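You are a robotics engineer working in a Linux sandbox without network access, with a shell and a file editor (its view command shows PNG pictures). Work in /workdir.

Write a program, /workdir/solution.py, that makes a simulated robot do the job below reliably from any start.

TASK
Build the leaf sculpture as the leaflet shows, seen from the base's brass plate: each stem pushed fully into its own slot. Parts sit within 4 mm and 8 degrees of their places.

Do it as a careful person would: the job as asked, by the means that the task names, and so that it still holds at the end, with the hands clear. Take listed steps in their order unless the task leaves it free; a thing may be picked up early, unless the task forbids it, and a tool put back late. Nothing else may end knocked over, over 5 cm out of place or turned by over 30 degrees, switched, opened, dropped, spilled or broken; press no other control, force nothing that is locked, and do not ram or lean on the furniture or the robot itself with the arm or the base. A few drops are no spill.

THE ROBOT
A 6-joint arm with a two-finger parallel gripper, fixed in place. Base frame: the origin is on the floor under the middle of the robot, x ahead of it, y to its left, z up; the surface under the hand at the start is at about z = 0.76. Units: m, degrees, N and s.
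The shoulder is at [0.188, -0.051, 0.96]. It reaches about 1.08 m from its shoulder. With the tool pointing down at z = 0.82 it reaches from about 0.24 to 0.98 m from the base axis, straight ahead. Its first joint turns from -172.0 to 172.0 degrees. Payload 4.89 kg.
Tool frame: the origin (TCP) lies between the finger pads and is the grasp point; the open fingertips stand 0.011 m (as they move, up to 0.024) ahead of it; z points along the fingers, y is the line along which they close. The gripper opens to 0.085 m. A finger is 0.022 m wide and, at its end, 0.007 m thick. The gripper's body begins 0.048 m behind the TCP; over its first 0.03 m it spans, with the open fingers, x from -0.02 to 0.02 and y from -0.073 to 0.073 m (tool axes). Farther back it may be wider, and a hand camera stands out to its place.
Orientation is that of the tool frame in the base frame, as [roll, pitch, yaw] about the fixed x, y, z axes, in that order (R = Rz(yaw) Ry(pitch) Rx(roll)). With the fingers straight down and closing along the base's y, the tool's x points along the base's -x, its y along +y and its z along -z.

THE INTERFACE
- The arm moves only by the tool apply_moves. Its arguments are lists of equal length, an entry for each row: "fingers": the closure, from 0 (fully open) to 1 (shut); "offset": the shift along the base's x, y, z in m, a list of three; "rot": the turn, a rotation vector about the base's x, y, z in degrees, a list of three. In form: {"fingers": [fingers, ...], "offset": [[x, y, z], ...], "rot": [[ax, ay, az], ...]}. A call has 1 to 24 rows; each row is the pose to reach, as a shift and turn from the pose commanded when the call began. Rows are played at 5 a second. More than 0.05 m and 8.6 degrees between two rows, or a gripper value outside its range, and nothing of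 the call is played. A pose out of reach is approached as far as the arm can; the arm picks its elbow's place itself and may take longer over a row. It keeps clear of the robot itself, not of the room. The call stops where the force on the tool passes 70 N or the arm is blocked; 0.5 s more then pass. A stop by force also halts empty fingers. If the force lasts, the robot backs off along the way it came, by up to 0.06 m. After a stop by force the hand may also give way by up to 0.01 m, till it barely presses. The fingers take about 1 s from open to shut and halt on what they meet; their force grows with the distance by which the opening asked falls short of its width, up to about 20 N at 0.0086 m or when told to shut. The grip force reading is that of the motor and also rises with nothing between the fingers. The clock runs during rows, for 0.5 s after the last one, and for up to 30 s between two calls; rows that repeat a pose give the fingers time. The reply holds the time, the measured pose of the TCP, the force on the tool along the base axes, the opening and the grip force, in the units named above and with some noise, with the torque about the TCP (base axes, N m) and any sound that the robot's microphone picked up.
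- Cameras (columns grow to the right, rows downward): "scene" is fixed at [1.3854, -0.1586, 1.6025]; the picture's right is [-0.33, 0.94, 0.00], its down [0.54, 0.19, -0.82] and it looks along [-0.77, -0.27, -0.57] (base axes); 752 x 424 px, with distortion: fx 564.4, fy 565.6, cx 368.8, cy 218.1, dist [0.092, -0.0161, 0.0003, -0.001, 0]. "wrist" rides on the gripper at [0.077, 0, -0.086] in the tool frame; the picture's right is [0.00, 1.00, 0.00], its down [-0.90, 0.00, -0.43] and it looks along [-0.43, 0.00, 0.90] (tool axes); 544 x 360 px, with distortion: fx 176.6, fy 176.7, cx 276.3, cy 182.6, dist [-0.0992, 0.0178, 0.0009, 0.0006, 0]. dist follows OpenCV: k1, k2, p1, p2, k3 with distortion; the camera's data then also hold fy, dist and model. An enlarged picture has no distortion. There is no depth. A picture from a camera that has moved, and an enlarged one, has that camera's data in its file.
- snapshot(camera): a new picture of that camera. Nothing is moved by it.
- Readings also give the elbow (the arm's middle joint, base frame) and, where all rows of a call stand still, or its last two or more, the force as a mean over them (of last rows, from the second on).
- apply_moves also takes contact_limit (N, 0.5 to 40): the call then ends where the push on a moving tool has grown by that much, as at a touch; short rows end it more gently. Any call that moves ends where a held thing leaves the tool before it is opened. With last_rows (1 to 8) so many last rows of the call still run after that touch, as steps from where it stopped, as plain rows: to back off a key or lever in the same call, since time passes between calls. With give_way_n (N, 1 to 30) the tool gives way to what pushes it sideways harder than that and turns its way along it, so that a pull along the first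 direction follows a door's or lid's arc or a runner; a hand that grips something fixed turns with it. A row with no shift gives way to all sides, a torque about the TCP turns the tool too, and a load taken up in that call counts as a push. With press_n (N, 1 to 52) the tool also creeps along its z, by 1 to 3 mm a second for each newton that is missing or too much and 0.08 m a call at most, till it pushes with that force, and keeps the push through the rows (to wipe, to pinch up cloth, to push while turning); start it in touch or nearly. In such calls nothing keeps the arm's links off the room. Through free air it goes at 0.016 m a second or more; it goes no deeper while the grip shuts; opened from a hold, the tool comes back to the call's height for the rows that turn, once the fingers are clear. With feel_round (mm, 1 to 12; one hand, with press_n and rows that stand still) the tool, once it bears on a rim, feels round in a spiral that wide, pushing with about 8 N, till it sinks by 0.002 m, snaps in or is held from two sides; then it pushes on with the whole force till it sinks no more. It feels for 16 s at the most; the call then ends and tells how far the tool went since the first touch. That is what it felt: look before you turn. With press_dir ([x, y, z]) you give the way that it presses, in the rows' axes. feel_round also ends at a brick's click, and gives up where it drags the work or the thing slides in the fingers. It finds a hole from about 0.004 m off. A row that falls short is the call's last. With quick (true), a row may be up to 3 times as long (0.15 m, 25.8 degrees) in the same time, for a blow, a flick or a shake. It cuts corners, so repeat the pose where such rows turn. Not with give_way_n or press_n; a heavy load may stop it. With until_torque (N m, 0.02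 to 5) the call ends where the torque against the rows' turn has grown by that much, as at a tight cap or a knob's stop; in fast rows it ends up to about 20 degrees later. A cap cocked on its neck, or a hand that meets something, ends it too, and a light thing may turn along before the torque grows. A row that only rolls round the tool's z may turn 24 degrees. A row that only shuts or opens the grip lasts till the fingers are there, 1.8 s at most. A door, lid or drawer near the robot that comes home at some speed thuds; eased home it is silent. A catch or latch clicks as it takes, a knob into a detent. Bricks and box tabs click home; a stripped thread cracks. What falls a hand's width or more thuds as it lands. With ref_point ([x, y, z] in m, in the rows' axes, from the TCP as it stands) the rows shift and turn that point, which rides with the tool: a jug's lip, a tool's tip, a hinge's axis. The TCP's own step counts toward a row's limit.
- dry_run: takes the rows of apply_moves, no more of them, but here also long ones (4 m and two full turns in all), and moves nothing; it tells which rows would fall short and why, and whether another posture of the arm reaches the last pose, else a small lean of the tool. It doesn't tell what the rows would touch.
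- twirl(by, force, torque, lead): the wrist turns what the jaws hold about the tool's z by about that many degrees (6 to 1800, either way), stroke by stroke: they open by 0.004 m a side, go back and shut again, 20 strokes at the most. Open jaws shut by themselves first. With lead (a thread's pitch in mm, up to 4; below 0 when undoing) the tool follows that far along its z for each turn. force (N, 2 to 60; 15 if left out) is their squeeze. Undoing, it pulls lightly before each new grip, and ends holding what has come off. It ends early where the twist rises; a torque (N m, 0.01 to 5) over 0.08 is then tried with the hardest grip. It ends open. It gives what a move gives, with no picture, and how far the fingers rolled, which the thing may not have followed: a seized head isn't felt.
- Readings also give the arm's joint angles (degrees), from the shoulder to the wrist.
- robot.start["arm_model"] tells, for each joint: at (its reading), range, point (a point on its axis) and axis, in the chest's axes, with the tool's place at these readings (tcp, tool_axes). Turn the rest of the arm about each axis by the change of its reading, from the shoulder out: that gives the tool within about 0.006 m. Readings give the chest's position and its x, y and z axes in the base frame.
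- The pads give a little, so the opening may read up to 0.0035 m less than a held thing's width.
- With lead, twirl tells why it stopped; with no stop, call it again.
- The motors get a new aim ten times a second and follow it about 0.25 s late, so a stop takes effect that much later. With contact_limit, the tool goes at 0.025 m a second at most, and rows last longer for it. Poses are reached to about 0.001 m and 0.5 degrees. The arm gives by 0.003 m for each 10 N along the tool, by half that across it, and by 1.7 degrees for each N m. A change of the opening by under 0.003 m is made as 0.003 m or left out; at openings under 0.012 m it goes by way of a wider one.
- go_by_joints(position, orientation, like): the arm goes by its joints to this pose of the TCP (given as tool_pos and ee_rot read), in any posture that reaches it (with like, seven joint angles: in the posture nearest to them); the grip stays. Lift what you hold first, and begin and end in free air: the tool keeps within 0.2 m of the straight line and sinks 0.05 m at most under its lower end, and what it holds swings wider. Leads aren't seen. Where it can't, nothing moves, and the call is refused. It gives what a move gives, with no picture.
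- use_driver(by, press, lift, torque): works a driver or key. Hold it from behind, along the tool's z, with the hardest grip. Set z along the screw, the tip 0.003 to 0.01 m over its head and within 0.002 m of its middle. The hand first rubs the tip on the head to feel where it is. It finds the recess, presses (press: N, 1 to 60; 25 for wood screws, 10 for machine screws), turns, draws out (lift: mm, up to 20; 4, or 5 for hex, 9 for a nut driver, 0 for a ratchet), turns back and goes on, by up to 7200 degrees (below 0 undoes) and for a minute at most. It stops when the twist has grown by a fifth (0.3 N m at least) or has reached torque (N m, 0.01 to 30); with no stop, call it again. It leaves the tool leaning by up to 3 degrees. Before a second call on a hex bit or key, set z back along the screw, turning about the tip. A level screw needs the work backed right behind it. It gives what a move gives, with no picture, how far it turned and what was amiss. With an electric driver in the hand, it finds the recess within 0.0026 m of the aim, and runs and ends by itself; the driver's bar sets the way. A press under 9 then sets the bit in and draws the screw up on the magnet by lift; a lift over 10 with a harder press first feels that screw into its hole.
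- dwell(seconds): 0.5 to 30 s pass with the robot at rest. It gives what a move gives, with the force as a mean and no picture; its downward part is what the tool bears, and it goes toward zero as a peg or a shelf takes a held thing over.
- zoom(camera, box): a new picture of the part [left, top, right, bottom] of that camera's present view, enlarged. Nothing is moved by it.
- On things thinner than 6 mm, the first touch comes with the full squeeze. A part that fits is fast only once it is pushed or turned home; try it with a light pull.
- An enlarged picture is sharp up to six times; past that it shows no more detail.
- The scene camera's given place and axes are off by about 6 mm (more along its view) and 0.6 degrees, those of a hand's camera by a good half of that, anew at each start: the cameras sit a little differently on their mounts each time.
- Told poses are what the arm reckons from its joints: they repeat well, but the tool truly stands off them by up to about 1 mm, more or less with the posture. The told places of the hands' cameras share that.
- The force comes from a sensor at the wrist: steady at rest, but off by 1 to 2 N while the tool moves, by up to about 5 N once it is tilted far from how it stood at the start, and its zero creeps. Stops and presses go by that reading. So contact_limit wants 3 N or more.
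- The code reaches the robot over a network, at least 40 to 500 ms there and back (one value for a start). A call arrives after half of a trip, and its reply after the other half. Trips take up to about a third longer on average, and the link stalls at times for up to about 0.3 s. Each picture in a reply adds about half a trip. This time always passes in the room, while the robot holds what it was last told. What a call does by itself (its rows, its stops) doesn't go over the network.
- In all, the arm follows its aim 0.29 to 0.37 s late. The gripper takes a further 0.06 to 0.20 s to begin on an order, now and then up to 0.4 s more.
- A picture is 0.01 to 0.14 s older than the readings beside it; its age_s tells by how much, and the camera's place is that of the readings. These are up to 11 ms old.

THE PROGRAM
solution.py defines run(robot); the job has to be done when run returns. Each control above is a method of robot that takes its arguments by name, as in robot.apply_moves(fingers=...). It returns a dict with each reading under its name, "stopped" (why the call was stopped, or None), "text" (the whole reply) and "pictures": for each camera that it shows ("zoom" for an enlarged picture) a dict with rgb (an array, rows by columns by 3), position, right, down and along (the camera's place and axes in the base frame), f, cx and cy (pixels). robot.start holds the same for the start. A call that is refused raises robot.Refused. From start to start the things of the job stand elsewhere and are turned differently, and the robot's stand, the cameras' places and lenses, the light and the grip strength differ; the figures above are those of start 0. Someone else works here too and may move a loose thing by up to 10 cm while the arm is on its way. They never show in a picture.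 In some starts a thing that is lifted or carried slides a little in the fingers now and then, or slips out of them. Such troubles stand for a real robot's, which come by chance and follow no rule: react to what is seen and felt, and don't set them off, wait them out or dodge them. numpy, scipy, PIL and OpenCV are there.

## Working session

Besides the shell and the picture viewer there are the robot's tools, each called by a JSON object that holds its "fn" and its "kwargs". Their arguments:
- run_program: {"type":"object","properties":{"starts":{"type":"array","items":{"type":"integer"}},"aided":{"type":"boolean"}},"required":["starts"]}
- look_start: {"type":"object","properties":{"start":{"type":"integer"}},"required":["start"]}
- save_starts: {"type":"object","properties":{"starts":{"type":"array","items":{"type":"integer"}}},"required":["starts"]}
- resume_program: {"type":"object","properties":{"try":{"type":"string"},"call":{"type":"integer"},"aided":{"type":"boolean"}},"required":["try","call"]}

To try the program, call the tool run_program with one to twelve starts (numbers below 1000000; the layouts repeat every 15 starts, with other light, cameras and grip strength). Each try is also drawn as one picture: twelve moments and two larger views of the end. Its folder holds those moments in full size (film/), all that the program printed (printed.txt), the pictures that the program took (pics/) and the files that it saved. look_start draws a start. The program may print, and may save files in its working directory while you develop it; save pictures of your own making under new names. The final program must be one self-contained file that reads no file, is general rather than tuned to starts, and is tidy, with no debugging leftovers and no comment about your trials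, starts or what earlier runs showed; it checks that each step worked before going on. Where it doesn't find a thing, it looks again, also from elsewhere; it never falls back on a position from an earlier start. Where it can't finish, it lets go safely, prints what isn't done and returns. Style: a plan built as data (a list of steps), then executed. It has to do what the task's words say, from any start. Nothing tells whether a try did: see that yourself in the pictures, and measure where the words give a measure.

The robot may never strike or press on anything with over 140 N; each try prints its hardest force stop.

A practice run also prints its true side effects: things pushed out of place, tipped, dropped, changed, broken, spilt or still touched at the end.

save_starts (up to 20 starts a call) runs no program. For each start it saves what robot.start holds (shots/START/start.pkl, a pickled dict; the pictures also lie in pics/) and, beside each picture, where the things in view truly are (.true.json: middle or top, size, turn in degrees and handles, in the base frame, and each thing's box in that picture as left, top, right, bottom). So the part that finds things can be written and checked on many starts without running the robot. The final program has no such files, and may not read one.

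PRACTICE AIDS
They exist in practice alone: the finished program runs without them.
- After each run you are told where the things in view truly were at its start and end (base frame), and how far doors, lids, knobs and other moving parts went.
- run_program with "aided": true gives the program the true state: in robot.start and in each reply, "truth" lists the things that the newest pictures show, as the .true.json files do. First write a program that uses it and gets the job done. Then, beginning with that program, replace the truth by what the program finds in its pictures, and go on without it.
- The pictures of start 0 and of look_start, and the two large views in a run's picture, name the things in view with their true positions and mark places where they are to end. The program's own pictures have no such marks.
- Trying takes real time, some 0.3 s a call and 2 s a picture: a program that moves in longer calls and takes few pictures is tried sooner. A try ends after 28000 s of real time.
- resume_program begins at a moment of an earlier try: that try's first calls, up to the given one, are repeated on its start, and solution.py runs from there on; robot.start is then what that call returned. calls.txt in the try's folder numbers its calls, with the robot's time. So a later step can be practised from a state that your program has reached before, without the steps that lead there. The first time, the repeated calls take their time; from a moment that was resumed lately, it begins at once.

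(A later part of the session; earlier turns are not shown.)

View /workdir/v/a.png

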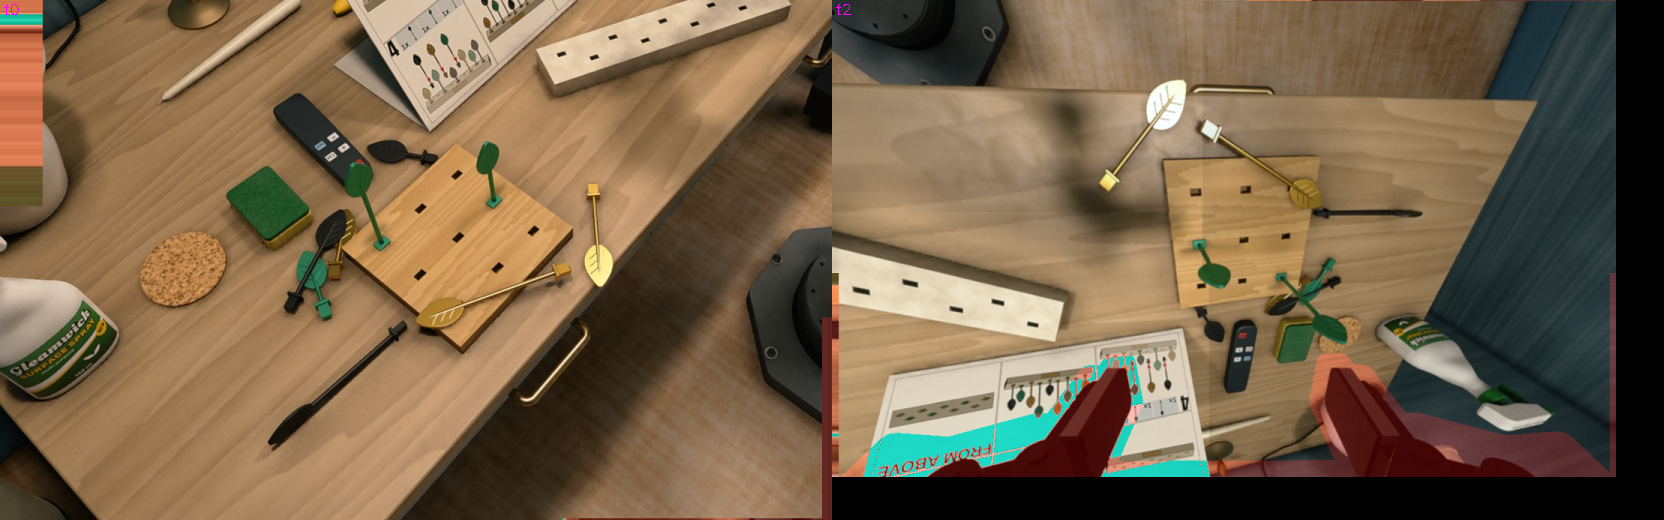

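{"fn": "run_program", "kwargs": {"starts": [15,16,17,18,19,20,21,22,23,24,25,26], "aided": true}}

```text
start 15: the program ran to its end; ended at 31 s after 43 calls; force stops 0; side effects: none; picture: runs/013_start15/film.png
truly, at the start (base frame, m): sculpture base middle [0.026, -0.546, 0.776], turned 14.0 degrees; short gold leaf stem middle [0.693, -0.625, 0.765], turned 80.0 degrees; short green leaf stem middle [0.44, -0.404, 0.765], turned 90.0 degrees; short black leaf stem middle [0.611, -0.663, 0.765], turned -95.0 degrees; medium gold leaf stem middle [0.719, -0.506, 0.765], turned -135.0 degrees; medium green leaf stem middle [0.369, -0.531, 0.765], turned 136.0 degrees; medium black leaf stem middle [0.658, -0.42, 0.765], turned -113.0 degrees; tall gold leaf stem middle [0.56, -0.757, 0.774], turned 90.0 degrees; tall green leaf stem middle [0.438, -0.695, 0.765], turned 20.0 degrees; tall black leaf stem middle [0.678, -0.625, 0.774], turned 107.0 degrees
truly, at the end (base frame, m): sculpture base middle [0.026, -0.546, 0.776], turned 14.0 degrees; short gold leaf stem middle [0.693, -0.625, 0.765], turned 80.0 degrees; short green leaf stem middle [0.44, -0.404, 0.765], turned 90.0 degrees; short black leaf stem middle [0.611, -0.663, 0.765], turned -95.0 degrees; medium gold leaf stem middle [0.719, -0.506, 0.765], turned -135.0 degrees; medium green leaf stem middle [0.369, -0.531, 0.765], turned 136.0 degrees; medium black leaf stem middle [0.658, -0.42, 0.765], turned -113.0 degrees; tall gold leaf stem middle [0.56, -0.757, 0.774], turned 90.0 degrees; tall green leaf stem middle [0.438, -0.695, 0.765], turned 20.0 degrees; tall black leaf stem middle [0.678, -0.625, 0.774], turned 107.0 degrees; leaf packing block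 middle [0.535, -0.532, 0.772], turned 180.0 degrees; remote power key middle [0.522, -0.7, 0.784], slid to -0.0 (shut 0.0, open 0.002); left table drawer middle [0.55, -0.56, 0.65], slid to 0.0 (shut 0.0, open 0.33)
truly, parts that move: remote power key slides from 0 (shut) to 2 (open) mm: -0 at the start, -0 to -0 on the way, -0 at the end; remote louder key slides from 0 (shut) to 2 (open) mm: -0 at the start, -0 to -0 on the way, -0 at the end; remote channel key slides from 0 (shut) to 2 (open) mm: -0 at the start, -0 to -0 on the way, -0 at the end; remote quieter key slides from 0 (shut) to 2 (open) mm: -0 at the start, -0 to -0 on the way, -0 at the end; remote mute key slides from 0 (shut) to 2 (open) mm: -0 at the start, -0 to -0 on the way, -0 at the end; spray trigger turns from 0 (shut) to 20 (open) degrees: -0 at the start, -0 to -0 on the way, -0 at the end; left table drawer slides from 0 (shut) to 330 (open) mm: 0 at the start, 0 to 0 on the way, 0 at the end

start 16: the program ran to its end; ended at 44 s after 45 calls; force stops 0; side effects: none; picture: runs/013_start16/film.png
truly, at the start (base frame, m): sculpture base middle [0.207, -0.492, 0.776], turned -27.0 degrees; short gold leaf stem middle [0.567, -0.396, 0.787], turned -175.0 degrees; short green leaf stem middle [0.678, -0.634, 0.765], turned -10.0 degrees; short black leaf stem middle [0.534, -0.597, 0.773], turned -81.0 degrees; medium gold leaf stem middle [0.828, -0.496, 0.77], turned -139.0 degrees; medium green leaf stem middle [0.737, -0.372, 0.765], turned -127.0 degrees; medium black leaf stem middle [0.835, -0.485, 0.765], turned 88.0 degrees; tall gold leaf stem middle [0.534, -0.61, 0.765], turned 35.0 degrees; tall green leaf stem middle [0.802, -0.623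, 0.765], turned 71.0 degrees; tall black leaf stem middle [0.58, -0.49, 0.787], turned -129.0 degrees; leaf packing block middle [0.635, -0.482, 0.772], turned -180.0 degrees
truly, at the end (base frame, m): sculpture base middle [0.207, -0.492, 0.776], turned -27.0 degrees; short gold leaf stem middle [0.567, -0.396, 0.787], turned -175.0 degrees; short green leaf stem middle [0.678, -0.634, 0.765], turned -10.0 degrees; short black leaf stem middle [0.534, -0.597, 0.773], turned -81.0 degrees; medium gold leaf stem middle [0.828, -0.496, 0.77], turned -139.0 degrees; medium green leaf stem middle [0.737, -0.372, 0.765], turned -127.0 degrees; medium black leaf stem middle [0.835, -0.485, 0.765], turned 88.0 degrees; tall gold leaf stem middle [0.534, -0.61, 0.765], turned 35.0 degrees; tall green leaf stem middle [0.802, -0.623, 0.765], turned 71.0 degrees; tall black leaf stem middle [0.58, -0.49, 0.787], turned -129.0 degrees; leaf packing block middle [0.635, -0.482, 0.772], turned -180.0 degrees; remote power key middle [0.618, -0.654, 0.784], slid to -0.0 (shut 0.0, open 0.002); left table drawer middle [0.65, -0.51, 0.65], slid to 0.0 (shut 0.0, open 0.33)
truly, parts that move: remote power key slides from 0 (shut) to 2 (open) mm: -0 at the start, -0 to -0 on the way, -0 at the end; remote louder key slides from 0 (shut) to 2 (open) mm: -0 at the start, -0 to -0 on the way, -0 at the end; remote channel key slides from 0 (shut) to 2 (open) mm: -0 at the start, -0 to -0 on the way, -0 at the end; remote quieter key slides from 0 (shut) to 2 (open) mm: -0 at the start, -0 to -0 on the way, -0 at the end; remote mute key slides from 0 (shut) to 2 (open) mm: -0 at the start, -0 to -0 on the way, -0 at the end; left table drawer slides from 0 (shut) to 330 (open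) mm: 0 at the start, 0 to 0 on the way, 0 at the end; spray trigger turns from 0 (shut) to 20 (open) degrees: -0 at the start, -0 to -0 on the way, -0 at the end

start 17: the program ran to its end; ended at 37 s after 41 calls; force stops 0; side effects: none; picture: runs/013_start17/film.png
truly, at the start (base frame, m): sculpture base middle [0.125, -0.552, 0.776], turned -165.0 degrees; short gold leaf stem middle [0.719, -0.556, 0.766], turned 6.0 degrees; short green leaf stem middle [0.699, -0.435, 0.765], turned -127.0 degrees; short black leaf stem middle [0.651, -0.595, 0.771], turned 105.0 degrees; medium gold leaf stem middle [0.735, -0.486, 0.765], turned -86.0 degrees; medium green leaf stem middle [0.469, -0.367, 0.765], turned -96.0 degrees; medium black leaf stem middle [0.664, -0.419, 0.773], turned -13.0 degrees; tall gold leaf stem middle [0.635, -0.6, 0.765], turned 106.0 degrees; tall green leaf stem middle [0.6, -0.547, 0.863], turned 180.0 degrees; tall black leaf stem middle [0.35, -0.473, 0.783], turned 137.0 degrees; leaf packing block middle [0.535, -0.482, 0.772], turned 180.0 degrees; sculpture leaflet middle [0.229, -0.758, 0.893], turned 177.0 degrees; television remote middle [0.53, -0.719, 0.772], turned 90.0 degrees
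truly, at the end (base frame, m): sculpture base middle [0.125, -0.552, 0.776], turned -165.0 degrees; short gold leaf stem middle [0.719, -0.556, 0.766], turned 6.0 degrees; short green leaf stem middle [0.699, -0.435, 0.765], turned -127.0 degrees; short black leaf stem middle [0.651, -0.595, 0.771], turned 105.0 degrees; medium gold leaf stem middle [0.735, -0.486, 0.765], turned -86.0 degrees; medium green leaf stem middle [0.469, -0.367, 0.765], turned -96.0 degrees; medium black leaf stem middle [0.664, -0.419, 0.773], turned -13.0 degrees; tall gold leaf stem middle [0.635, -0.6, 0.765], turned 106.0 degrees; tall green leaf stem middle [0.6, -0.547, 0.863], turned 180.0 degrees; tall black leaf stem middle [0.35, -0.473, 0.783], turned 137.0 degrees; leaf packing block middle [0.535, -0.482, 0.772], turned 180.0 degrees; remote power key middle [0.522, -0.65, 0.784], slid to -0.0 (shut 0.0, open 0.002); left table drawer middle [0.55, -0.51, 0.65], slid to 0.0 (shut 0.0, open 0.33)
truly, parts that move: remote power key slides from 0 (shut) to 2 (open) mm: -0 at the start, -0 to -0 on the way, -0 at the end; remote louder key slides from 0 (shut) to 2 (open) mm: -0 at the start, -0 to -0 on the way, -0 at the end; remote channel key slides from 0 (shut) to 2 (open) mm: -0 at the start, -0 to -0 on the way, -0 at the end; remote quieter key slides from 0 (shut) to 2 (open) mm: -0 at the start, -0 to -0 on the way, -0 at the end; remote mute key slides from 0 (shut) to 2 (open) mm: -0 at the start, -0 to -0 on the way, -0 at the end; left table drawer slides from 0 (shut) to 330 (open) mm: 0 at the start, 0 to 0 on the way, 0 at the end; spray trigger turns from 0 (shut) to 20 (open) degrees: -0 at the start, -0 to -0 on the way, -0 at the end

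start 18: the program ran to its end; ended at 35 s after 44 calls; force stops 0; side effects: none; picture: runs/013_start18/film.png
truly, at the start (base frame, m): sculpture base middle [0.397, 0.174, 0.776], turned -59.0 degrees; short gold leaf stem middle [0.382, 0.65, 0.818], turned -93.0 degrees; short green leaf stem middle [0.313, 0.789, 0.765], turned -169.0 degrees; short black leaf stem middle [0.502, 0.478, 0.765], turned -13.0 degrees; medium gold leaf stem middle [0.382, 0.585, 0.84], turned -90.0 degrees; medium green leaf stem middle [0.488, 0.768, 0.765], turned 137.0 degrees; medium black leaf stem middle [0.427, 0.4, 0.765], turned 38.0 degrees; tall gold leaf stem middle [0.295, 0.469, 0.765], turned 77.0 degrees; tall green leaf stem middle [0.577, 0.639, 0.765], turned 125.0 degrees; tall black leaf stem middle [0.253, 0.583, 0.765], turned 173.0 degrees
truly, at the end (base frame, m): sculpture base middle [0.397, 0.174, 0.776], turned -59.0 degrees; short gold leaf stem middle [0.382, 0.65, 0.818], turned -93.0 degrees; short green leaf stem middle [0.313, 0.789, 0.765], turned -169.0 degrees; short black leaf stem middle [0.502, 0.478, 0.765], turned -13.0 degrees; medium gold leaf stem middle [0.382, 0.585, 0.84], turned -90.0 degrees; medium green leaf stem middle [0.488, 0.768, 0.765], turned 137.0 degrees; medium black leaf stem middle [0.427, 0.4, 0.765], turned 38.0 degrees; tall gold leaf stem middle [0.295, 0.469, 0.765], turned 77.0 degrees; tall green leaf stem middle [0.577, 0.639, 0.765], turned 125.0 degrees; tall black leaf stem middle [0.253, 0.583, 0.765], turned 173.0 degrees; leaf packing block middle [0.382, 0.585, 0.772], turned -90.0 degrees; remote power key middle [0.551, 0.574, 0.784], slid to -0.0 (shut 0.0,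 open 0.002); left table drawer middle [0.41, 0.6, 0.65], slid to 0.0 (shut 0.0, open 0.33)
truly, parts that move: remote power key slides from 0 (shut) to 2 (open) mm: -0 at the start, -0 to -0 on the way, -0 at the end; remote louder key slides from 0 (shut) to 2 (open) mm: -0 at the start, -0 to -0 on the way, -0 at the end; remote quieter key slides from 0 (shut) to 2 (open) mm: -0 at the start, -0 to -0 on the way, -0 at the end; remote channel key slides from 0 (shut) to 2 (open) mm: -0 at the start, -0 to -0 on the way, -0 at the end; remote mute key slides from 0 (shut) to 2 (open) mm: -0 at the start, -0 to -0 on the way, -0 at the end; spray trigger turns from 0 (shut) to 20 (open) degrees: -0 at the start, -0 to -0 on the way, -0 at the end; left table drawer slides from 0 (shut) to 330 (open) mm: 0 at the start, 0 to 0 on the way, 0 at the end

start 19: the program ran to its end; ended at 25 s after 41 calls; force stops 0; side effects: none; picture: runs/013_start19/film.png
truly, at the start (base frame, m): sculpture base middle [0.269, -0.406, 0.776], turned 174.0 degrees; short gold leaf stem middle [0.588, -0.312, 0.765], turned -100.0 degrees; short green leaf stem middle [0.847, -0.4, 0.765], turned 93.0 degrees; short black leaf stem middle [0.599, -0.427, 0.787], turned 89.0 degrees; medium gold leaf stem middle [0.685, -0.432, 0.84], turned 174.0 degrees; medium green leaf stem middle [0.832, -0.6, 0.765], turned 15.0 degrees; medium black leaf stem middle [0.737, -0.658, 0.765], turned 172.0 degrees; tall gold leaf stem middle [0.521, -0.553, 0.765], turned -84.0 degrees; tall green leaf stem middle [0.699, -0.381, 0.787], turned -156.0 degrees; tall black leaf stem middle [0.895, -0.462, 0.774], turned -178.0 degrees; sculpture leaflet middle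 [0.397, -0.716, 0.893], turned 179.0 degrees
truly, at the end (base frame, m): sculpture base middle [0.269, -0.406, 0.776], turned 174.0 degrees; short gold leaf stem middle [0.588, -0.312, 0.765], turned -100.0 degrees; short green leaf stem middle [0.847, -0.4, 0.765], turned 93.0 degrees; short black leaf stem middle [0.599, -0.427, 0.787], turned 89.0 degrees; medium gold leaf stem middle [0.685, -0.432, 0.84], turned 174.0 degrees; medium green leaf stem middle [0.832, -0.6, 0.765], turned 15.0 degrees; medium black leaf stem middle [0.737, -0.658, 0.765], turned 172.0 degrees; tall gold leaf stem middle [0.521, -0.553, 0.765], turned -84.0 degrees; tall green leaf stem middle [0.699, -0.381, 0.787], turned -156.0 degrees; tall black leaf stem middle [0.895, -0.462, 0.774], turned -178.0 degrees; leaf packing block middle [0.685, -0.432, 0.772], turned 180.0 degrees; remote power key middle [0.672, -0.6, 0.784], slid to -0.0 (shut 0.0, open 0.002); left table drawer middle [0.7, -0.46, 0.65], slid to 0.0 (shut 0.0, open 0.33)
truly, parts that move: remote power key slides from 0 (shut) to 2 (open) mm: -0 at the start, -0 to -0 on the way, -0 at the end; remote louder key slides from 0 (shut) to 2 (open) mm: -0 at the start, -0 to -0 on the way, -0 at the end; remote channel key slides from 0 (shut) to 2 (open) mm: -0 at the start, -0 to -0 on the way, -0 at the end; remote quieter key slides from 0 (shut) to 2 (open) mm: -0 at the start, -0 to -0 on the way, -0 at the end; remote mute key slides from 0 (shut) to 2 (open) mm: -0 at the start, -0 to -0 on the way, -0 at the end; left table drawer slides from 0 (shut) to 330 (open) mm: 0 at the start, 0 to 0 on the way, 0 at the end; spray trigger turns from 0 (shut) to 20 (open) degrees: -0 at the start, -0 to -0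 on the way, -0 at the end

start 20: the program ran to its end; ended at 29 s after 41 calls; force stops 0; side effects: none; picture: runs/013_start20/film.png
truly, at the start (base frame, m): sculpture base middle [0.165, -0.538, 0.776], turned -19.0 degrees; short gold leaf stem middle [0.578, -0.433, 0.794], turned 151.0 degrees; short green leaf stem middle [0.669, -0.694, 0.765], turned -13.0 degrees; short black leaf stem middle [0.72, -0.684, 0.765], turned 31.0 degrees; medium gold leaf stem middle [0.686, -0.407, 0.765], turned -91.0 degrees; medium green leaf stem middle [0.583, -0.653, 0.784], turned 138.0 degrees; medium black leaf stem middle [0.65, -0.532, 0.84], turned -180.0 degrees; tall gold leaf stem middle [0.789, -0.559, 0.765], turned 50.0 degrees; tall green leaf stem middle [0.541, -0.534, 0.787], turned 86.0 degrees; tall black leaf stem middle [0.585, -0.597, 0.863], turned -180.0 degrees
truly, at the end (base frame, m): sculpture base middle [0.165, -0.538, 0.776], turned -19.0 degrees; short gold leaf stem middle [0.578, -0.433, 0.794], turned 151.0 degrees; short green leaf stem middle [0.669, -0.694, 0.765], turned -13.0 degrees; short black leaf stem middle [0.72, -0.684, 0.765], turned 31.0 degrees; medium gold leaf stem middle [0.686, -0.407, 0.765], turned -91.0 degrees; medium green leaf stem middle [0.583, -0.653, 0.784], turned 138.0 degrees; medium black leaf stem middle [0.65, -0.532, 0.84], turned -180.0 degrees; tall gold leaf stem middle [0.789, -0.559, 0.765], turned 50.0 degrees; tall green leaf stem middle [0.541, -0.534, 0.787], turned 86.0 degrees; tall black leaf stem middle [0.585, -0.597, 0.863], turned -180.0 degrees; leaf packing block middle [0.585, -0.532, 0.772], turned -180.0 degrees; remote power key middle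 [0.573, -0.701, 0.784], slid to -0.0 (shut 0.0, open 0.002); left table drawer middle [0.6, -0.56, 0.65], slid to 0.0 (shut 0.0, open 0.33)
truly, parts that move: remote power key slides from 0 (shut) to 2 (open) mm: -0 at the start, -0 to -0 on the way, -0 at the end; remote louder key slides from 0 (shut) to 2 (open) mm: -0 at the start, -0 to -0 on the way, -0 at the end; remote channel key slides from 0 (shut) to 2 (open) mm: -0 at the start, -0 to -0 on the way, -0 at the end; remote mute key slides from 0 (shut) to 2 (open) mm: -0 at the start, -0 to -0 on the way, -0 at the end; remote quieter key slides from 0 (shut) to 2 (open) mm: -0 at the start, -0 to -0 on the way, -0 at the end; left table drawer slides from 0 (shut) to 330 (open) mm: 0 at the start, 0 to 0 on the way, 0 at the end

start 21: the program ran to its end; ended at 41 s after 43 calls; force stops 0; side effects: none; picture: runs/013_start21/film.png
truly, at the start (base frame, m): sculpture base middle [0.291, -0.55, 0.776], turned -11.0 degrees; short gold leaf stem middle [0.802, -0.469, 0.765], turned 92.0 degrees; short green leaf stem middle [0.695, -0.358, 0.765], turned 111.0 degrees; short black leaf stem middle [0.55, -0.355, 0.765], turned 102.0 degrees; medium gold leaf stem middle [0.643, -0.395, 0.787], turned -147.0 degrees; medium green leaf stem middle [0.577, -0.678, 0.765], turned -161.0 degrees; medium black leaf stem middle [0.778, -0.65, 0.774], turned 139.0 degrees; tall gold leaf stem middle [0.59, -0.513, 0.787], turned 69.0 degrees; tall green leaf stem middle [0.466, -0.624, 0.765], turned 104.0 degrees; tall black leaf stem middle [0.586, -0.458, 0.787], turned -114.0 degrees
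truly, at the end (base frame, m): sculpture base middle [0.291, -0.55, 0.776], turned -11.0 degrees; short gold leaf stem middle [0.802, -0.469, 0.765], turned 92.0 degrees; short green leaf stem middle [0.695, -0.358, 0.765], turned 111.0 degrees; short black leaf stem middle [0.55, -0.355, 0.765], turned 102.0 degrees; medium gold leaf stem middle [0.643, -0.395, 0.787], turned -147.0 degrees; medium green leaf stem middle [0.577, -0.678, 0.765], turned -161.0 degrees; medium black leaf stem middle [0.778, -0.65, 0.774], turned 139.0 degrees; tall gold leaf stem middle [0.59, -0.513, 0.787], turned 69.0 degrees; tall green leaf stem middle [0.466, -0.624, 0.765], turned 104.0 degrees; tall black leaf stem middle [0.586, -0.458, 0.787], turned -114.0 degrees; leaf packing block middle [0.635, -0.482, 0.772], turned 180.0 degrees; remote power key middle [0.624, -0.65, 0.784], slid to -0.0 (shut 0.0, open 0.002); left table drawer middle [0.65, -0.51, 0.65], slid to 0.0 (shut 0.0, open 0.33)
truly, parts that move: remote louder key slides from 0 (shut) to 2 (open) mm: -0 at the start, -0 to -0 on the way, -0 at the end; remote quieter key slides from 0 (shut) to 2 (open) mm: -0 at the start, -0 to -0 on the way, -0 at the end; remote channel key slides from 0 (shut) to 2 (open) mm: -0 at the start, -0 to -0 on the way, -0 at the end; remote mute key slides from 0 (shut) to 2 (open) mm: -0 at the start, -0 to -0 on the way, -0 at the end; remote power key slides from 0 (shut) to 2 (open) mm: -0 at the start, -0 to -0 on the way, -0 at the end; left table drawer slides from 0 (shut) to 330 (open) mm: 0 at the start, 0 to 0 on the way, 0 at the end

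start 22: the program ran to its end; ended at 37 s after 41 calls; force stops 0; side effects: none; picture: runs/013_start22/film.png
truly, at the start (base frame, m): sculpture base middle [0.188, -0.515, 0.776], turned -20.0 degrees; short gold leaf stem middle [0.521, -0.409, 0.765], turned -33.0 degrees; short green leaf stem middle [0.622, -0.405, 0.765], turned -80.0 degrees; short black leaf stem middle [0.541, -0.706, 0.765], turned 11.0 degrees; medium gold leaf stem middle [0.447, -0.538, 0.765], turned 87.0 degrees; medium green leaf stem middle [0.754, -0.581, 0.765], turned 174.0 degrees; medium black leaf stem middle [0.7, -0.521, 0.84], turned -179.0 degrees; tall gold leaf stem middle [0.673, -0.739, 0.765], turned 178.0 degrees; tall green leaf stem middle [0.808, -0.565, 0.765], turned 43.0 degrees; tall black leaf stem middle [0.52, -0.623, 0.765], turned -141.0 degrees
truly, at the end (base frame, m): sculpture base middle [0.188, -0.515, 0.776], turned -20.0 degrees; short gold leaf stem middle [0.521, -0.409, 0.765], turned -33.0 degrees; short green leaf stem middle [0.622, -0.405, 0.765], turned -80.0 degrees; short black leaf stem middle [0.541, -0.706, 0.765], turned 11.0 degrees; medium gold leaf stem middle [0.447, -0.538, 0.765], turned 87.0 degrees; medium green leaf stem middle [0.754, -0.581, 0.765], turned 174.0 degrees; medium black leaf stem middle [0.7, -0.521, 0.84], turned -179.0 degrees; tall gold leaf stem middle [0.673, -0.739, 0.765], turned 178.0 degrees; tall green leaf stem middle [0.808, -0.565, 0.765], turned 43.0 degrees; tall black leaf stem middle [0.52, -0.623, 0.765], turned -141.0 degrees; leaf packing block middle [0.635, -0.522, 0.772], turned -179.0 degrees
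truly, parts that move: remote power key slides from 0 (shut) to 2 (open) mm: -0 at the start, -0 to -0 on the way, -0 at the end; remote louder key slides from 0 (shut) to 2 (open) mm: -0 at the start, -0 to -0 on the way, -0 at the end; remote quieter key slides from 0 (shut) to 2 (open) mm: -0 at the start, -0 to -0 on the way, -0 at the end; remote channel key slides from 0 (shut) to 2 (open) mm: -0 at the start, -0 to -0 on the way, -0 at the end; remote mute key slides from 0 (shut) to 2 (open) mm: -0 at the start, -0 to -0 on the way, -0 at the end; left table drawer slides from 0 (shut) to 330 (open) mm: 0 at the start, 0 to 0 on the way, 0 at the end; spray trigger turns from 0 (shut) to 20 (open) degrees: -0 at the start, -0 to -0 on the way, -0 at the end

start 23: the program ran to its end; ended at 40 s after 41 calls; force stops 0; side effects: none; picture: runs/013_start23/film.png
truly, at the start (base frame, m): sculpture base middle [0.274, -0.397, 0.776], turned -180.0 degrees; short gold leaf stem middle [0.852, -0.416, 0.765], turned 25.0 degrees; short green leaf stem middle [0.594, -0.648, 0.765], turned -180.0 degrees; short black leaf stem middle [0.522, -0.473, 0.765], turned 108.0 degrees; medium gold leaf stem middle [0.699, -0.389, 0.787], turned 44.0 degrees; medium green leaf stem middle [0.827, -0.371, 0.774], turned 4.0 degrees; medium black leaf stem middle [0.871, -0.512, 0.765], turned -128.0 degrees; tall gold leaf stem middle [0.62, -0.547, 0.863], turned 180.0 degrees; tall green leaf stem middle [0.801, -0.583, 0.765], turned 137.0 degrees; tall black leaf stem middle [0.685, -0.352, 0.765], turned 90.0 degrees
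truly, at the end (base frame, m): sculpture base middle [0.274, -0.397, 0.776], turned -180.0 degrees; short gold leaf stem middle [0.852, -0.416, 0.765], turned 25.0 degrees; short green leaf stem middle [0.594, -0.648, 0.765], turned -180.0 degrees; short black leaf stem middle [0.522, -0.473, 0.765], turned 108.0 degrees; medium gold leaf stem middle [0.699, -0.389, 0.787], turned 44.0 degrees; medium green leaf stem middle [0.827, -0.371, 0.774], turned 4.0 degrees; medium black leaf stem middle [0.871, -0.512, 0.765], turned -128.0 degrees; tall gold leaf stem middle [0.62, -0.547, 0.863], turned 180.0 degrees; tall green leaf stem middle [0.801, -0.583, 0.765], turned 137.0 degrees; tall black leaf stem middle [0.685, -0.352, 0.765], turned 90.0 degrees; leaf packing block middle [0.685, -0.482, 0.772], turned 180.0 degrees; remote power key middle [0.672, -0.65, 0.784], slid to -0.0 (shut 0.0, open 0.002); left table drawer middle [0.7, -0.51, 0.65], slid to 0.0 (shut 0.0, open 0.33)
truly, parts that move: remote power key slides from 0 (shut) to 2 (open) mm: -0 at the start, -0 to -0 on the way, -0 at the end; remote louder key slides from 0 (shut) to 2 (open) mm: -0 at the start, -0 to -0 on the way, -0 at the end; remote quieter key slides from 0 (shut) to 2 (open) mm: -0 at the start, -0 to -0 on the way, -0 at the end; remote mute key slides from 0 (shut) to 2 (open) mm: -0 at the start, -0 to -0 on the way, -0 at the end; remote channel key slides from 0 (shut) to 2 (open) mm: -0 at the start, -0 to -0 on the way, -0 at the end; left table drawer slides from 0 (shut) to 330 (open) mm: 0 at the start, 0 to 0 on the way, 0 at the end; spray trigger turns from 0 (shut) to 20 (open) degrees: -0 at the start, -0 to -0 on the way, -0 at the end

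start 24: the program ran to its end; ended at 41 s after 43 calls; force stops 0; side effects: none; picture: runs/013_start24/film.png
truly, at the start (base frame, m): sculpture base middle [0.172, -0.524, 0.776], turned -163.0 degrees; short gold leaf stem middle [0.663, -0.693, 0.771], turned -165.0 degrees; short green leaf stem middle [0.764, -0.461, 0.765], turned 24.0 degrees; short black leaf stem middle [0.808, -0.512, 0.775], turned 108.0 degrees; medium gold leaf stem middle [0.554, -0.41, 0.765], turned 92.0 degrees; medium green leaf stem middle [0.562, -0.57, 0.787], turned 54.0 degrees; medium black leaf stem middle [0.7, -0.532, 0.84], turned 180.0 degrees; tall gold leaf stem middle [0.746, -0.653, 0.765], turned 105.0 degrees; tall green leaf stem middle [0.853, -0.59, 0.765], turned -103.0 degrees; tall black leaf stem middle [0.527, -0.634, 0.765], turned -169.0 degrees
truly, at the end (base frame, m): sculpture base middle [0.172, -0.524, 0.776], turned -163.0 degrees; short gold leaf stem middle [0.663, -0.693, 0.771], turned -165.0 degrees; short green leaf stem middle [0.764, -0.461, 0.765], turned 24.0 degrees; short black leaf stem middle [0.808, -0.512, 0.775], turned 108.0 degrees; medium gold leaf stem middle [0.554, -0.41, 0.765], turned 92.0 degrees; medium green leaf stem middle [0.562, -0.57, 0.787], turned 54.0 degrees; medium black leaf stem middle [0.7, -0.532, 0.84], turned 180.0 degrees; tall gold leaf stem middle [0.746, -0.653, 0.765], turned 105.0 degrees; tall green leaf stem middle [0.853, -0.59, 0.765], turned -103.0 degrees; tall black leaf stem middle [0.527, -0.634, 0.765], turned -169.0 degrees; leaf packing block middle [0.635, -0.532, 0.772], turned -180.0 degrees; remote power key middle [0.606, -0.703, 0.784], slid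 to -0.0 (shut 0.0, open 0.002); left table drawer middle [0.65, -0.56, 0.65], slid to 0.0 (shut 0.0, open 0.33)
truly, parts that move: remote power key slides from 0 (shut) to 2 (open) mm: -0 at the start, -0 to -0 on the way, -0 at the end; remote louder key slides from 0 (shut) to 2 (open) mm: -0 at the start, -0 to -0 on the way, -0 at the end; remote channel key slides from 0 (shut) to 2 (open) mm: -0 at the start, -0 to -0 on the way, -0 at the end; remote quieter key slides from 0 (shut) to 2 (open) mm: -0 at the start, -0 to -0 on the way, -0 at the end; remote mute key slides from 0 (shut) to 2 (open) mm: -0 at the start, -0 to -0 on the way, -0 at the end; left table drawer slides from 0 (shut) to 330 (open) mm: 0 at the start, 0 to 0 on the way, 0 at the end; spray trigger turns from 0 (shut) to 20 (open) degrees: -0 at the start, -0 to -0 on the way, -0 at the end

start 25: the program ran to its end; ended at 49 s after 43 calls; force stops 0; side effects: none; picture: runs/013_start25/film.png
truly, at the start (base frame, m): sculpture base middle [0.196, -0.437, 0.776], turned -27.0 degrees; short gold leaf stem middle [0.726, -0.547, 0.765], turned -50.0 degrees; short green leaf stem middle [0.782, -0.53, 0.765], turned -25.0 degrees; short black leaf stem middle [0.584, -0.588, 0.765], turned 25.0 degrees; medium gold leaf stem middle [0.515, -0.311, 0.765], turned 133.0 degrees; medium green leaf stem middle [0.57, -0.432, 0.84], turned -180.0 degrees; medium black leaf stem middle [0.753, -0.555, 0.769], turned -52.0 degrees; tall gold leaf stem middle [0.664, -0.345, 0.787], turned -119.0 degrees; tall green leaf stem middle [0.7, -0.497, 0.863], turned -180.0 degrees; tall black leaf stem middle [0.846, -0.412, 0.774], turned 177.0 degrees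; leaf packing block middle [0.635, -0.432, 0.772], turned -180.0 degrees
truly, at the end (base frame, m): sculpture base middle [0.196, -0.437, 0.776], turned -27.0 degrees; short gold leaf stem middle [0.726, -0.547, 0.765], turned -50.0 degrees; short green leaf stem middle [0.782, -0.53, 0.765], turned -25.0 degrees; short black leaf stem middle [0.584, -0.588, 0.765], turned 25.0 degrees; medium gold leaf stem middle [0.515, -0.311, 0.765], turned 133.0 degrees; medium green leaf stem middle [0.57, -0.432, 0.84], turned -180.0 degrees; medium black leaf stem middle [0.753, -0.555, 0.769], turned -52.0 degrees; tall gold leaf stem middle [0.664, -0.345, 0.787], turned -119.0 degrees; tall green leaf stem middle [0.7, -0.497, 0.863], turned -180.0 degrees; tall black leaf stem middle [0.846, -0.412, 0.774], turned 177.0 degrees; leaf packing block middle [0.635, -0.432, 0.772], turned -180.0 degrees; remote power key middle [0.64, -0.607, 0.784], slid to -0.0 (shut 0.0, open 0.002); left table drawer middle [0.65, -0.46, 0.65], slid to 0.0 (shut 0.0, open 0.33)
truly, parts that move: remote power key slides from 0 (shut) to 2 (open) mm: -0 at the start, -0 to -0 on the way, -0 at the end; remote louder key slides from 0 (shut) to 2 (open) mm: -0 at the start, -0 to -0 on the way, -0 at the end; remote quieter key slides from 0 (shut) to 2 (open) mm: -0 at the start, -0 to -0 on the way, -0 at the end; remote channel key slides from 0 (shut) to 2 (open) mm: -0 at the start, -0 to -0 on the way, -0 at the end; remote mute key slides from 0 (shut) to 2 (open) mm: -0 at the start, -0 to -0 on the way, -0 at the end; left table drawer slides from 0 (shut) to 330 (open) mm: 0 at the start, 0 to 0 on the way, 0 at the end; spray trigger turns from 0 (shut) to 20 (open) degrees: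 -0 at the start, -0 to -0 on the way, -0 at the end

start 26: the program ran to its end; ended at 32 s after 42 calls; force stops 0; side effects: none; picture: runs/013_start26/film.png
truly, at the start (base frame, m): sculpture base middle [0.226, -0.547, 0.776], turned 177.0 degrees; short gold leaf stem middle [0.651, -0.492, 0.765], turned 170.0 degrees; short green leaf stem middle [0.655, -0.386, 0.765], turned 172.0 degrees; short black leaf stem middle [0.444, -0.474, 0.788], turned -93.0 degrees; medium gold leaf stem middle [0.435, -0.316, 0.765], turned 112.0 degrees; medium green leaf stem middle [0.651, -0.314, 0.765], turned -117.0 degrees; medium black leaf stem middle [0.721, -0.437, 0.768], turned 90.0 degrees; tall gold leaf stem middle [0.47, -0.505, 0.863], turned 180.0 degrees; tall green leaf stem middle [0.468, -0.65, 0.765], turned 179.0 degrees; tall black leaf stem middle [0.65, -0.328, 0.772], turned -111.0 degrees; sculpture leaflet middle [0.2, -0.705, 0.893], turned 180.0 degrees; teaspoon middle [-0.19, -0.64, 0.767], turned 80.0 degrees; tumbler middle [-0.03, -0.87, 0.806], turned 180.0 degrees; milk jug middle [-0.18, -0.84, 0.81], turned -180.0 degrees; mug middle [-0.31, -0.65, 0.807], turned 150.0 degrees; lid middle [0.08, -1.02, 0.97], turned -180.0 degrees
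truly, at the end (base frame, m): sculpture base middle [0.226, -0.547, 0.776], turned 177.0 degrees; short gold leaf stem middle [0.651, -0.492, 0.765], turned 170.0 degrees; short green leaf stem middle [0.655, -0.386, 0.765], turned 172.0 degrees; short black leaf stem middle [0.444, -0.474, 0.788], turned -93.0 degrees; medium gold leaf stem middle [0.435, -0.316, 0.765], turned 112.0 degrees; medium green leaf stem middle [0.651, -0.314, 0.765], turned -117.0 degrees; medium black leaf stem middle [0.721, -0.437, 0.768], turned 90.0 degrees; tall gold leaf stem middle [0.47, -0.505, 0.863], turned 180.0 degrees; tall green leaf stem middle [0.468, -0.65, 0.765], turned 179.0 degrees; tall black leaf stem middle [0.65, -0.328, 0.772], turned -111.0 degrees; leaf packing block middle [0.535, -0.432, 0.772], turned 180.0 degrees; remote power key middle [0.522, -0.6, 0.784], slid to -0.0 (shut 0.0, open 0.002); left table drawer middle [0.55, -0.46, 0.65], slid to 0.0 (shut 0.0, open 0.33)
truly, parts that move: remote power key slides from 0 (shut) to 2 (open) mm: -0 at the start, -0 to -0 on the way, -0 at the end; remote channel key slides from 0 (shut) to 2 (open) mm: -0 at the start, -0 to -0 on the way, -0 at the end; remote louder key slides from 0 (shut) to 2 (open) mm: -0 at the start, -0 to -0 on the way, -0 at the end; remote quieter key slides from 0 (shut) to 2 (open) mm: -0 at the start, -0 to -0 on the way, -0 at the end; remote mute key slides from 0 (shut) to 2 (open) mm: -0 at the start, -0 to -0 on the way, -0 at the end; left table drawer slides from 0 (shut) to 330 (open) mm: 0 at the start, 0 to 0 on the way, 0 at the end
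```

{"fn": "run_program", "kwargs": {"starts": [27,28,29], "aided": true}}

```text
start 27: the program ran to its end; ended at 36 s after 45 calls; force stops 0; side effects: none; picture: runs/014_start27/film.png
truly, at the start (base frame, m): sculpture base middle [0.27, -0.572, 0.776], turned -154.0 degrees; short gold leaf stem middle [0.56, -0.408, 0.765], turned 109.0 degrees; short green leaf stem middle [0.754, -0.412, 0.765], turned 57.0 degrees; short black leaf stem middle [0.512, -0.513, 0.765], turned -175.0 degrees; medium gold leaf stem middle [0.669, -0.461, 0.787], turned -138.0 degrees; medium green leaf stem middle [0.467, -0.651, 0.765], turned -42.0 degrees; medium black leaf stem middle [0.817, -0.508, 0.774], turned 171.0 degrees; tall gold leaf stem middle [0.628, -0.649, 0.765], turned 88.0 degrees; tall green leaf stem middle [0.756, -0.599, 0.765], turned 4.0 degrees; tall black leaf stem middle [0.617, -0.699, 0.789], turned 78.0 degrees; sculpture leaflet middle [0.297, -0.803, 0.893], turned -180.0 degrees; teaspoon middle [-0.09, -0.74, 0.767], turned 80.0 degrees
truly, at the end (base frame, m): sculpture base middle [0.27, -0.572, 0.776], turned -154.0 degrees; short gold leaf stem middle [0.56, -0.408, 0.765], turned 109.0 degrees; short green leaf stem middle [0.754, -0.412, 0.765], turned 57.0 degrees; short black leaf stem middle [0.512, -0.513, 0.765], turned -175.0 degrees; medium gold leaf stem middle [0.669, -0.461, 0.787], turned -138.0 degrees; medium green leaf stem middle [0.467, -0.651, 0.765], turned -42.0 degrees; medium black leaf stem middle [0.817, -0.508, 0.774], turned 171.0 degrees; tall gold leaf stem middle [0.628, -0.649, 0.765], turned 88.0 degrees; tall green leaf stem middle [0.756, -0.599, 0.765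], turned 4.0 degrees; tall black leaf stem middle [0.617, -0.699, 0.789], turned 78.0 degrees; leaf packing block middle [0.635, -0.532, 0.772], turned 180.0 degrees; left table drawer middle [0.65, -0.56, 0.65], slid to 0.0 (shut 0.0, open 0.33)
truly, parts that move: remote power key slides from 0 (shut) to 2 (open) mm: -0 at the start, -0 to -0 on the way, -0 at the end; remote louder key slides from 0 (shut) to 2 (open) mm: -0 at the start, -0 to -0 on the way, -0 at the end; remote channel key slides from 0 (shut) to 2 (open) mm: -0 at the start, -0 to -0 on the way, -0 at the end; remote quieter key slides from 0 (shut) to 2 (open) mm: -0 at the start, -0 to -0 on the way, -0 at the end; left table drawer slides from 0 (shut) to 330 (open) mm: 0 at the start, 0 to 0 on the way, 0 at the end; remote mute key slides from 0 (shut) to 2 (open) mm: -0 at the start, -0 to -0 on the way, -0 at the end; spray trigger turns from 0 (shut) to 20 (open) degrees: -0 at the start, -0 to -0 on the way, -0 at the end

start 28: the program ran to its end; ended at 33 s after 41 calls; force stops 0; side effects: none; picture: runs/014_start28/film.png
truly, at the start (base frame, m): sculpture base middle [0.183, -0.474, 0.776], turned 147.0 degrees; short gold leaf stem middle [0.729, -0.415, 0.765], turned 56.0 degrees; short green leaf stem middle [0.609, -0.361, 0.765], turned -94.0 degrees; short black leaf stem middle [0.52, -0.417, 0.818], turned -180.0 degrees; medium gold leaf stem middle [0.589, -0.611, 0.778], turned 47.0 degrees; medium green leaf stem middle [0.697, -0.574, 0.765], turned 151.0 degrees; medium black leaf stem middle [0.765, -0.395, 0.765], turned -144.0 degrees; tall gold leaf stem middle [0.778, -0.538, 0.774], turned -37.0 degrees; tall green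 leaf stem middle [0.763, -0.671, 0.768], turned 46.0 degrees; tall black leaf stem middle [0.566, -0.405, 0.787], turned -130.0 degrees; leaf packing block middle [0.585, -0.482, 0.772], turned -180.0 degrees
truly, at the end (base frame, m): sculpture base middle [0.183, -0.474, 0.776], turned 147.0 degrees; short gold leaf stem middle [0.729, -0.415, 0.765], turned 56.0 degrees; short green leaf stem middle [0.609, -0.361, 0.765], turned -94.0 degrees; short black leaf stem middle [0.52, -0.417, 0.818], turned -180.0 degrees; medium gold leaf stem middle [0.589, -0.611, 0.778], turned 47.0 degrees; medium green leaf stem middle [0.697, -0.574, 0.765], turned 151.0 degrees; medium black leaf stem middle [0.765, -0.395, 0.765], turned -144.0 degrees; tall gold leaf stem middle [0.778, -0.538, 0.774], turned -37.0 degrees; tall green leaf stem middle [0.763, -0.671, 0.768], turned 46.0 degrees; tall black leaf stem middle [0.566, -0.405, 0.787], turned -130.0 degrees; leaf packing block middle [0.585, -0.482, 0.772], turned -180.0 degrees; remote power key middle [0.57, -0.651, 0.784], slid to -0.0 (shut 0.0, open 0.002); left table drawer middle [0.6, -0.51, 0.65], slid to 0.0 (shut 0.0, open 0.33)
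truly, parts that move: remote power key slides from 0 (shut) to 2 (open) mm: -0 at the start, -0 to -0 on the way, -0 at the end; remote louder key slides from 0 (shut) to 2 (open) mm: -0 at the start, -0 to -0 on the way, -0 at the end; remote channel key slides from 0 (shut) to 2 (open) mm: -0 at the start, -0 to -0 on the way, -0 at the end; remote quieter key slides from 0 (shut) to 2 (open) mm: -0 at the start, -0 to -0 on the way, -0 at the end; remote mute key slides from 0 (shut) to 2 (open) mm: -0 at the start, -0 to -0 on the way, -0 at the end; left table drawer slides from 0 (shut) to 330 (open) mm: 0 at the start, 0 to 0 on the way, 0 at the end; spray trigger turns from 0 (shut) to 20 (open) degrees: -0 at the start, -0 to -0 on the way, -0 at the end

start 29: the program ran to its end; ended at 42 s after 41 calls; force stops 0; side effects: none; picture: runs/014_start29/film.png
truly, at the start (base frame, m): sculpture base middle [0.201, -0.451, 0.776], turned -158.0 degrees; short gold leaf stem middle [0.708, -0.387, 0.765], turned -58.0 degrees; short green leaf stem middle [0.448, -0.505, 0.787], turned -107.0 degrees; short black leaf stem middle [0.542, -0.363, 0.765], turned 101.0 degrees; medium gold leaf stem middle [0.535, -0.482, 0.84], turned 180.0 degrees; medium green leaf stem middle [0.488, -0.663, 0.774], turned 82.0 degrees; medium black leaf stem middle [0.725, -0.588, 0.765], turned -95.0 degrees; tall gold leaf stem middle [0.592, -0.691, 0.765], turned 6.0 degrees; tall green leaf stem middle [0.71, -0.373, 0.769], turned -108.0 degrees; tall black leaf stem middle [0.685, -0.665, 0.767], turned -138.0 degrees; leaf packing block middle [0.535, -0.482, 0.772], turned 180.0 degrees; sculpture leaflet middle [0.243, -0.744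, 0.893], turned -178.0 degrees; television remote middle [0.53, -0.719, 0.772], turned 90.0 degrees
truly, at the end (base frame, m): sculpture base middle [0.201, -0.451, 0.776], turned -158.0 degrees; short gold leaf stem middle [0.708, -0.387, 0.765], turned -58.0 degrees; short green leaf stem middle [0.448, -0.505, 0.787], turned -107.0 degrees; short black leaf stem middle [0.542, -0.363, 0.765], turned 101.0 degrees; medium gold leaf stem middle [0.535, -0.482, 0.84], turned 180.0 degrees; medium green leaf stem middle [0.488, -0.663, 0.774], turned 82.0 degrees; medium black leaf stem middle [0.725, -0.588, 0.765], turned -95.0 degrees; tall gold leaf stem middle [0.592, -0.691, 0.765], turned 6.0 degrees; tall green leaf stem middle [0.71, -0.373, 0.769], turned -108.0 degrees; tall black leaf stem middle [0.685, -0.665, 0.767], turned -138.0 degrees; leaf packing block middle [0.535, -0.482, 0.772], turned 180.0 degrees; remote power key middle [0.521, -0.65, 0.784], slid to -0.0 (shut 0.0, open 0.002); left table drawer middle [0.55, -0.51, 0.65], slid to 0.0 (shut 0.0, open 0.33)
truly, parts that move: remote power key slides from 0 (shut) to 2 (open) mm: -0 at the start, -0 to -0 on the way, -0 at the end; remote louder key slides from 0 (shut) to 2 (open) mm: -0 at the start, -0 to -0 on the way, -0 at the end; remote channel key slides from 0 (shut) to 2 (open) mm: -0 at the start, -0 to -0 on the way, -0 at the end; remote quieter key slides from 0 (shut) to 2 (open) mm: -0 at the start, -0 to -0 on the way, -0 at the end; remote mute key slides from 0 (shut) to 2 (open) mm: -0 at the start, -0 to -0 on the way, -0 at the end; left table drawer slides from 0 (shut) to 330 (open) mm: 0 at the start, 0 to 0 on the way, 0 at the end; spray trigger turns from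 0 (shut) to 20 (open) degrees: -0 at the start, -0 to -0 on the way, -0 at the end
```

```bash
cd /workdir; ls runs/*/data.pkl | wc -l
```

```text
16
```

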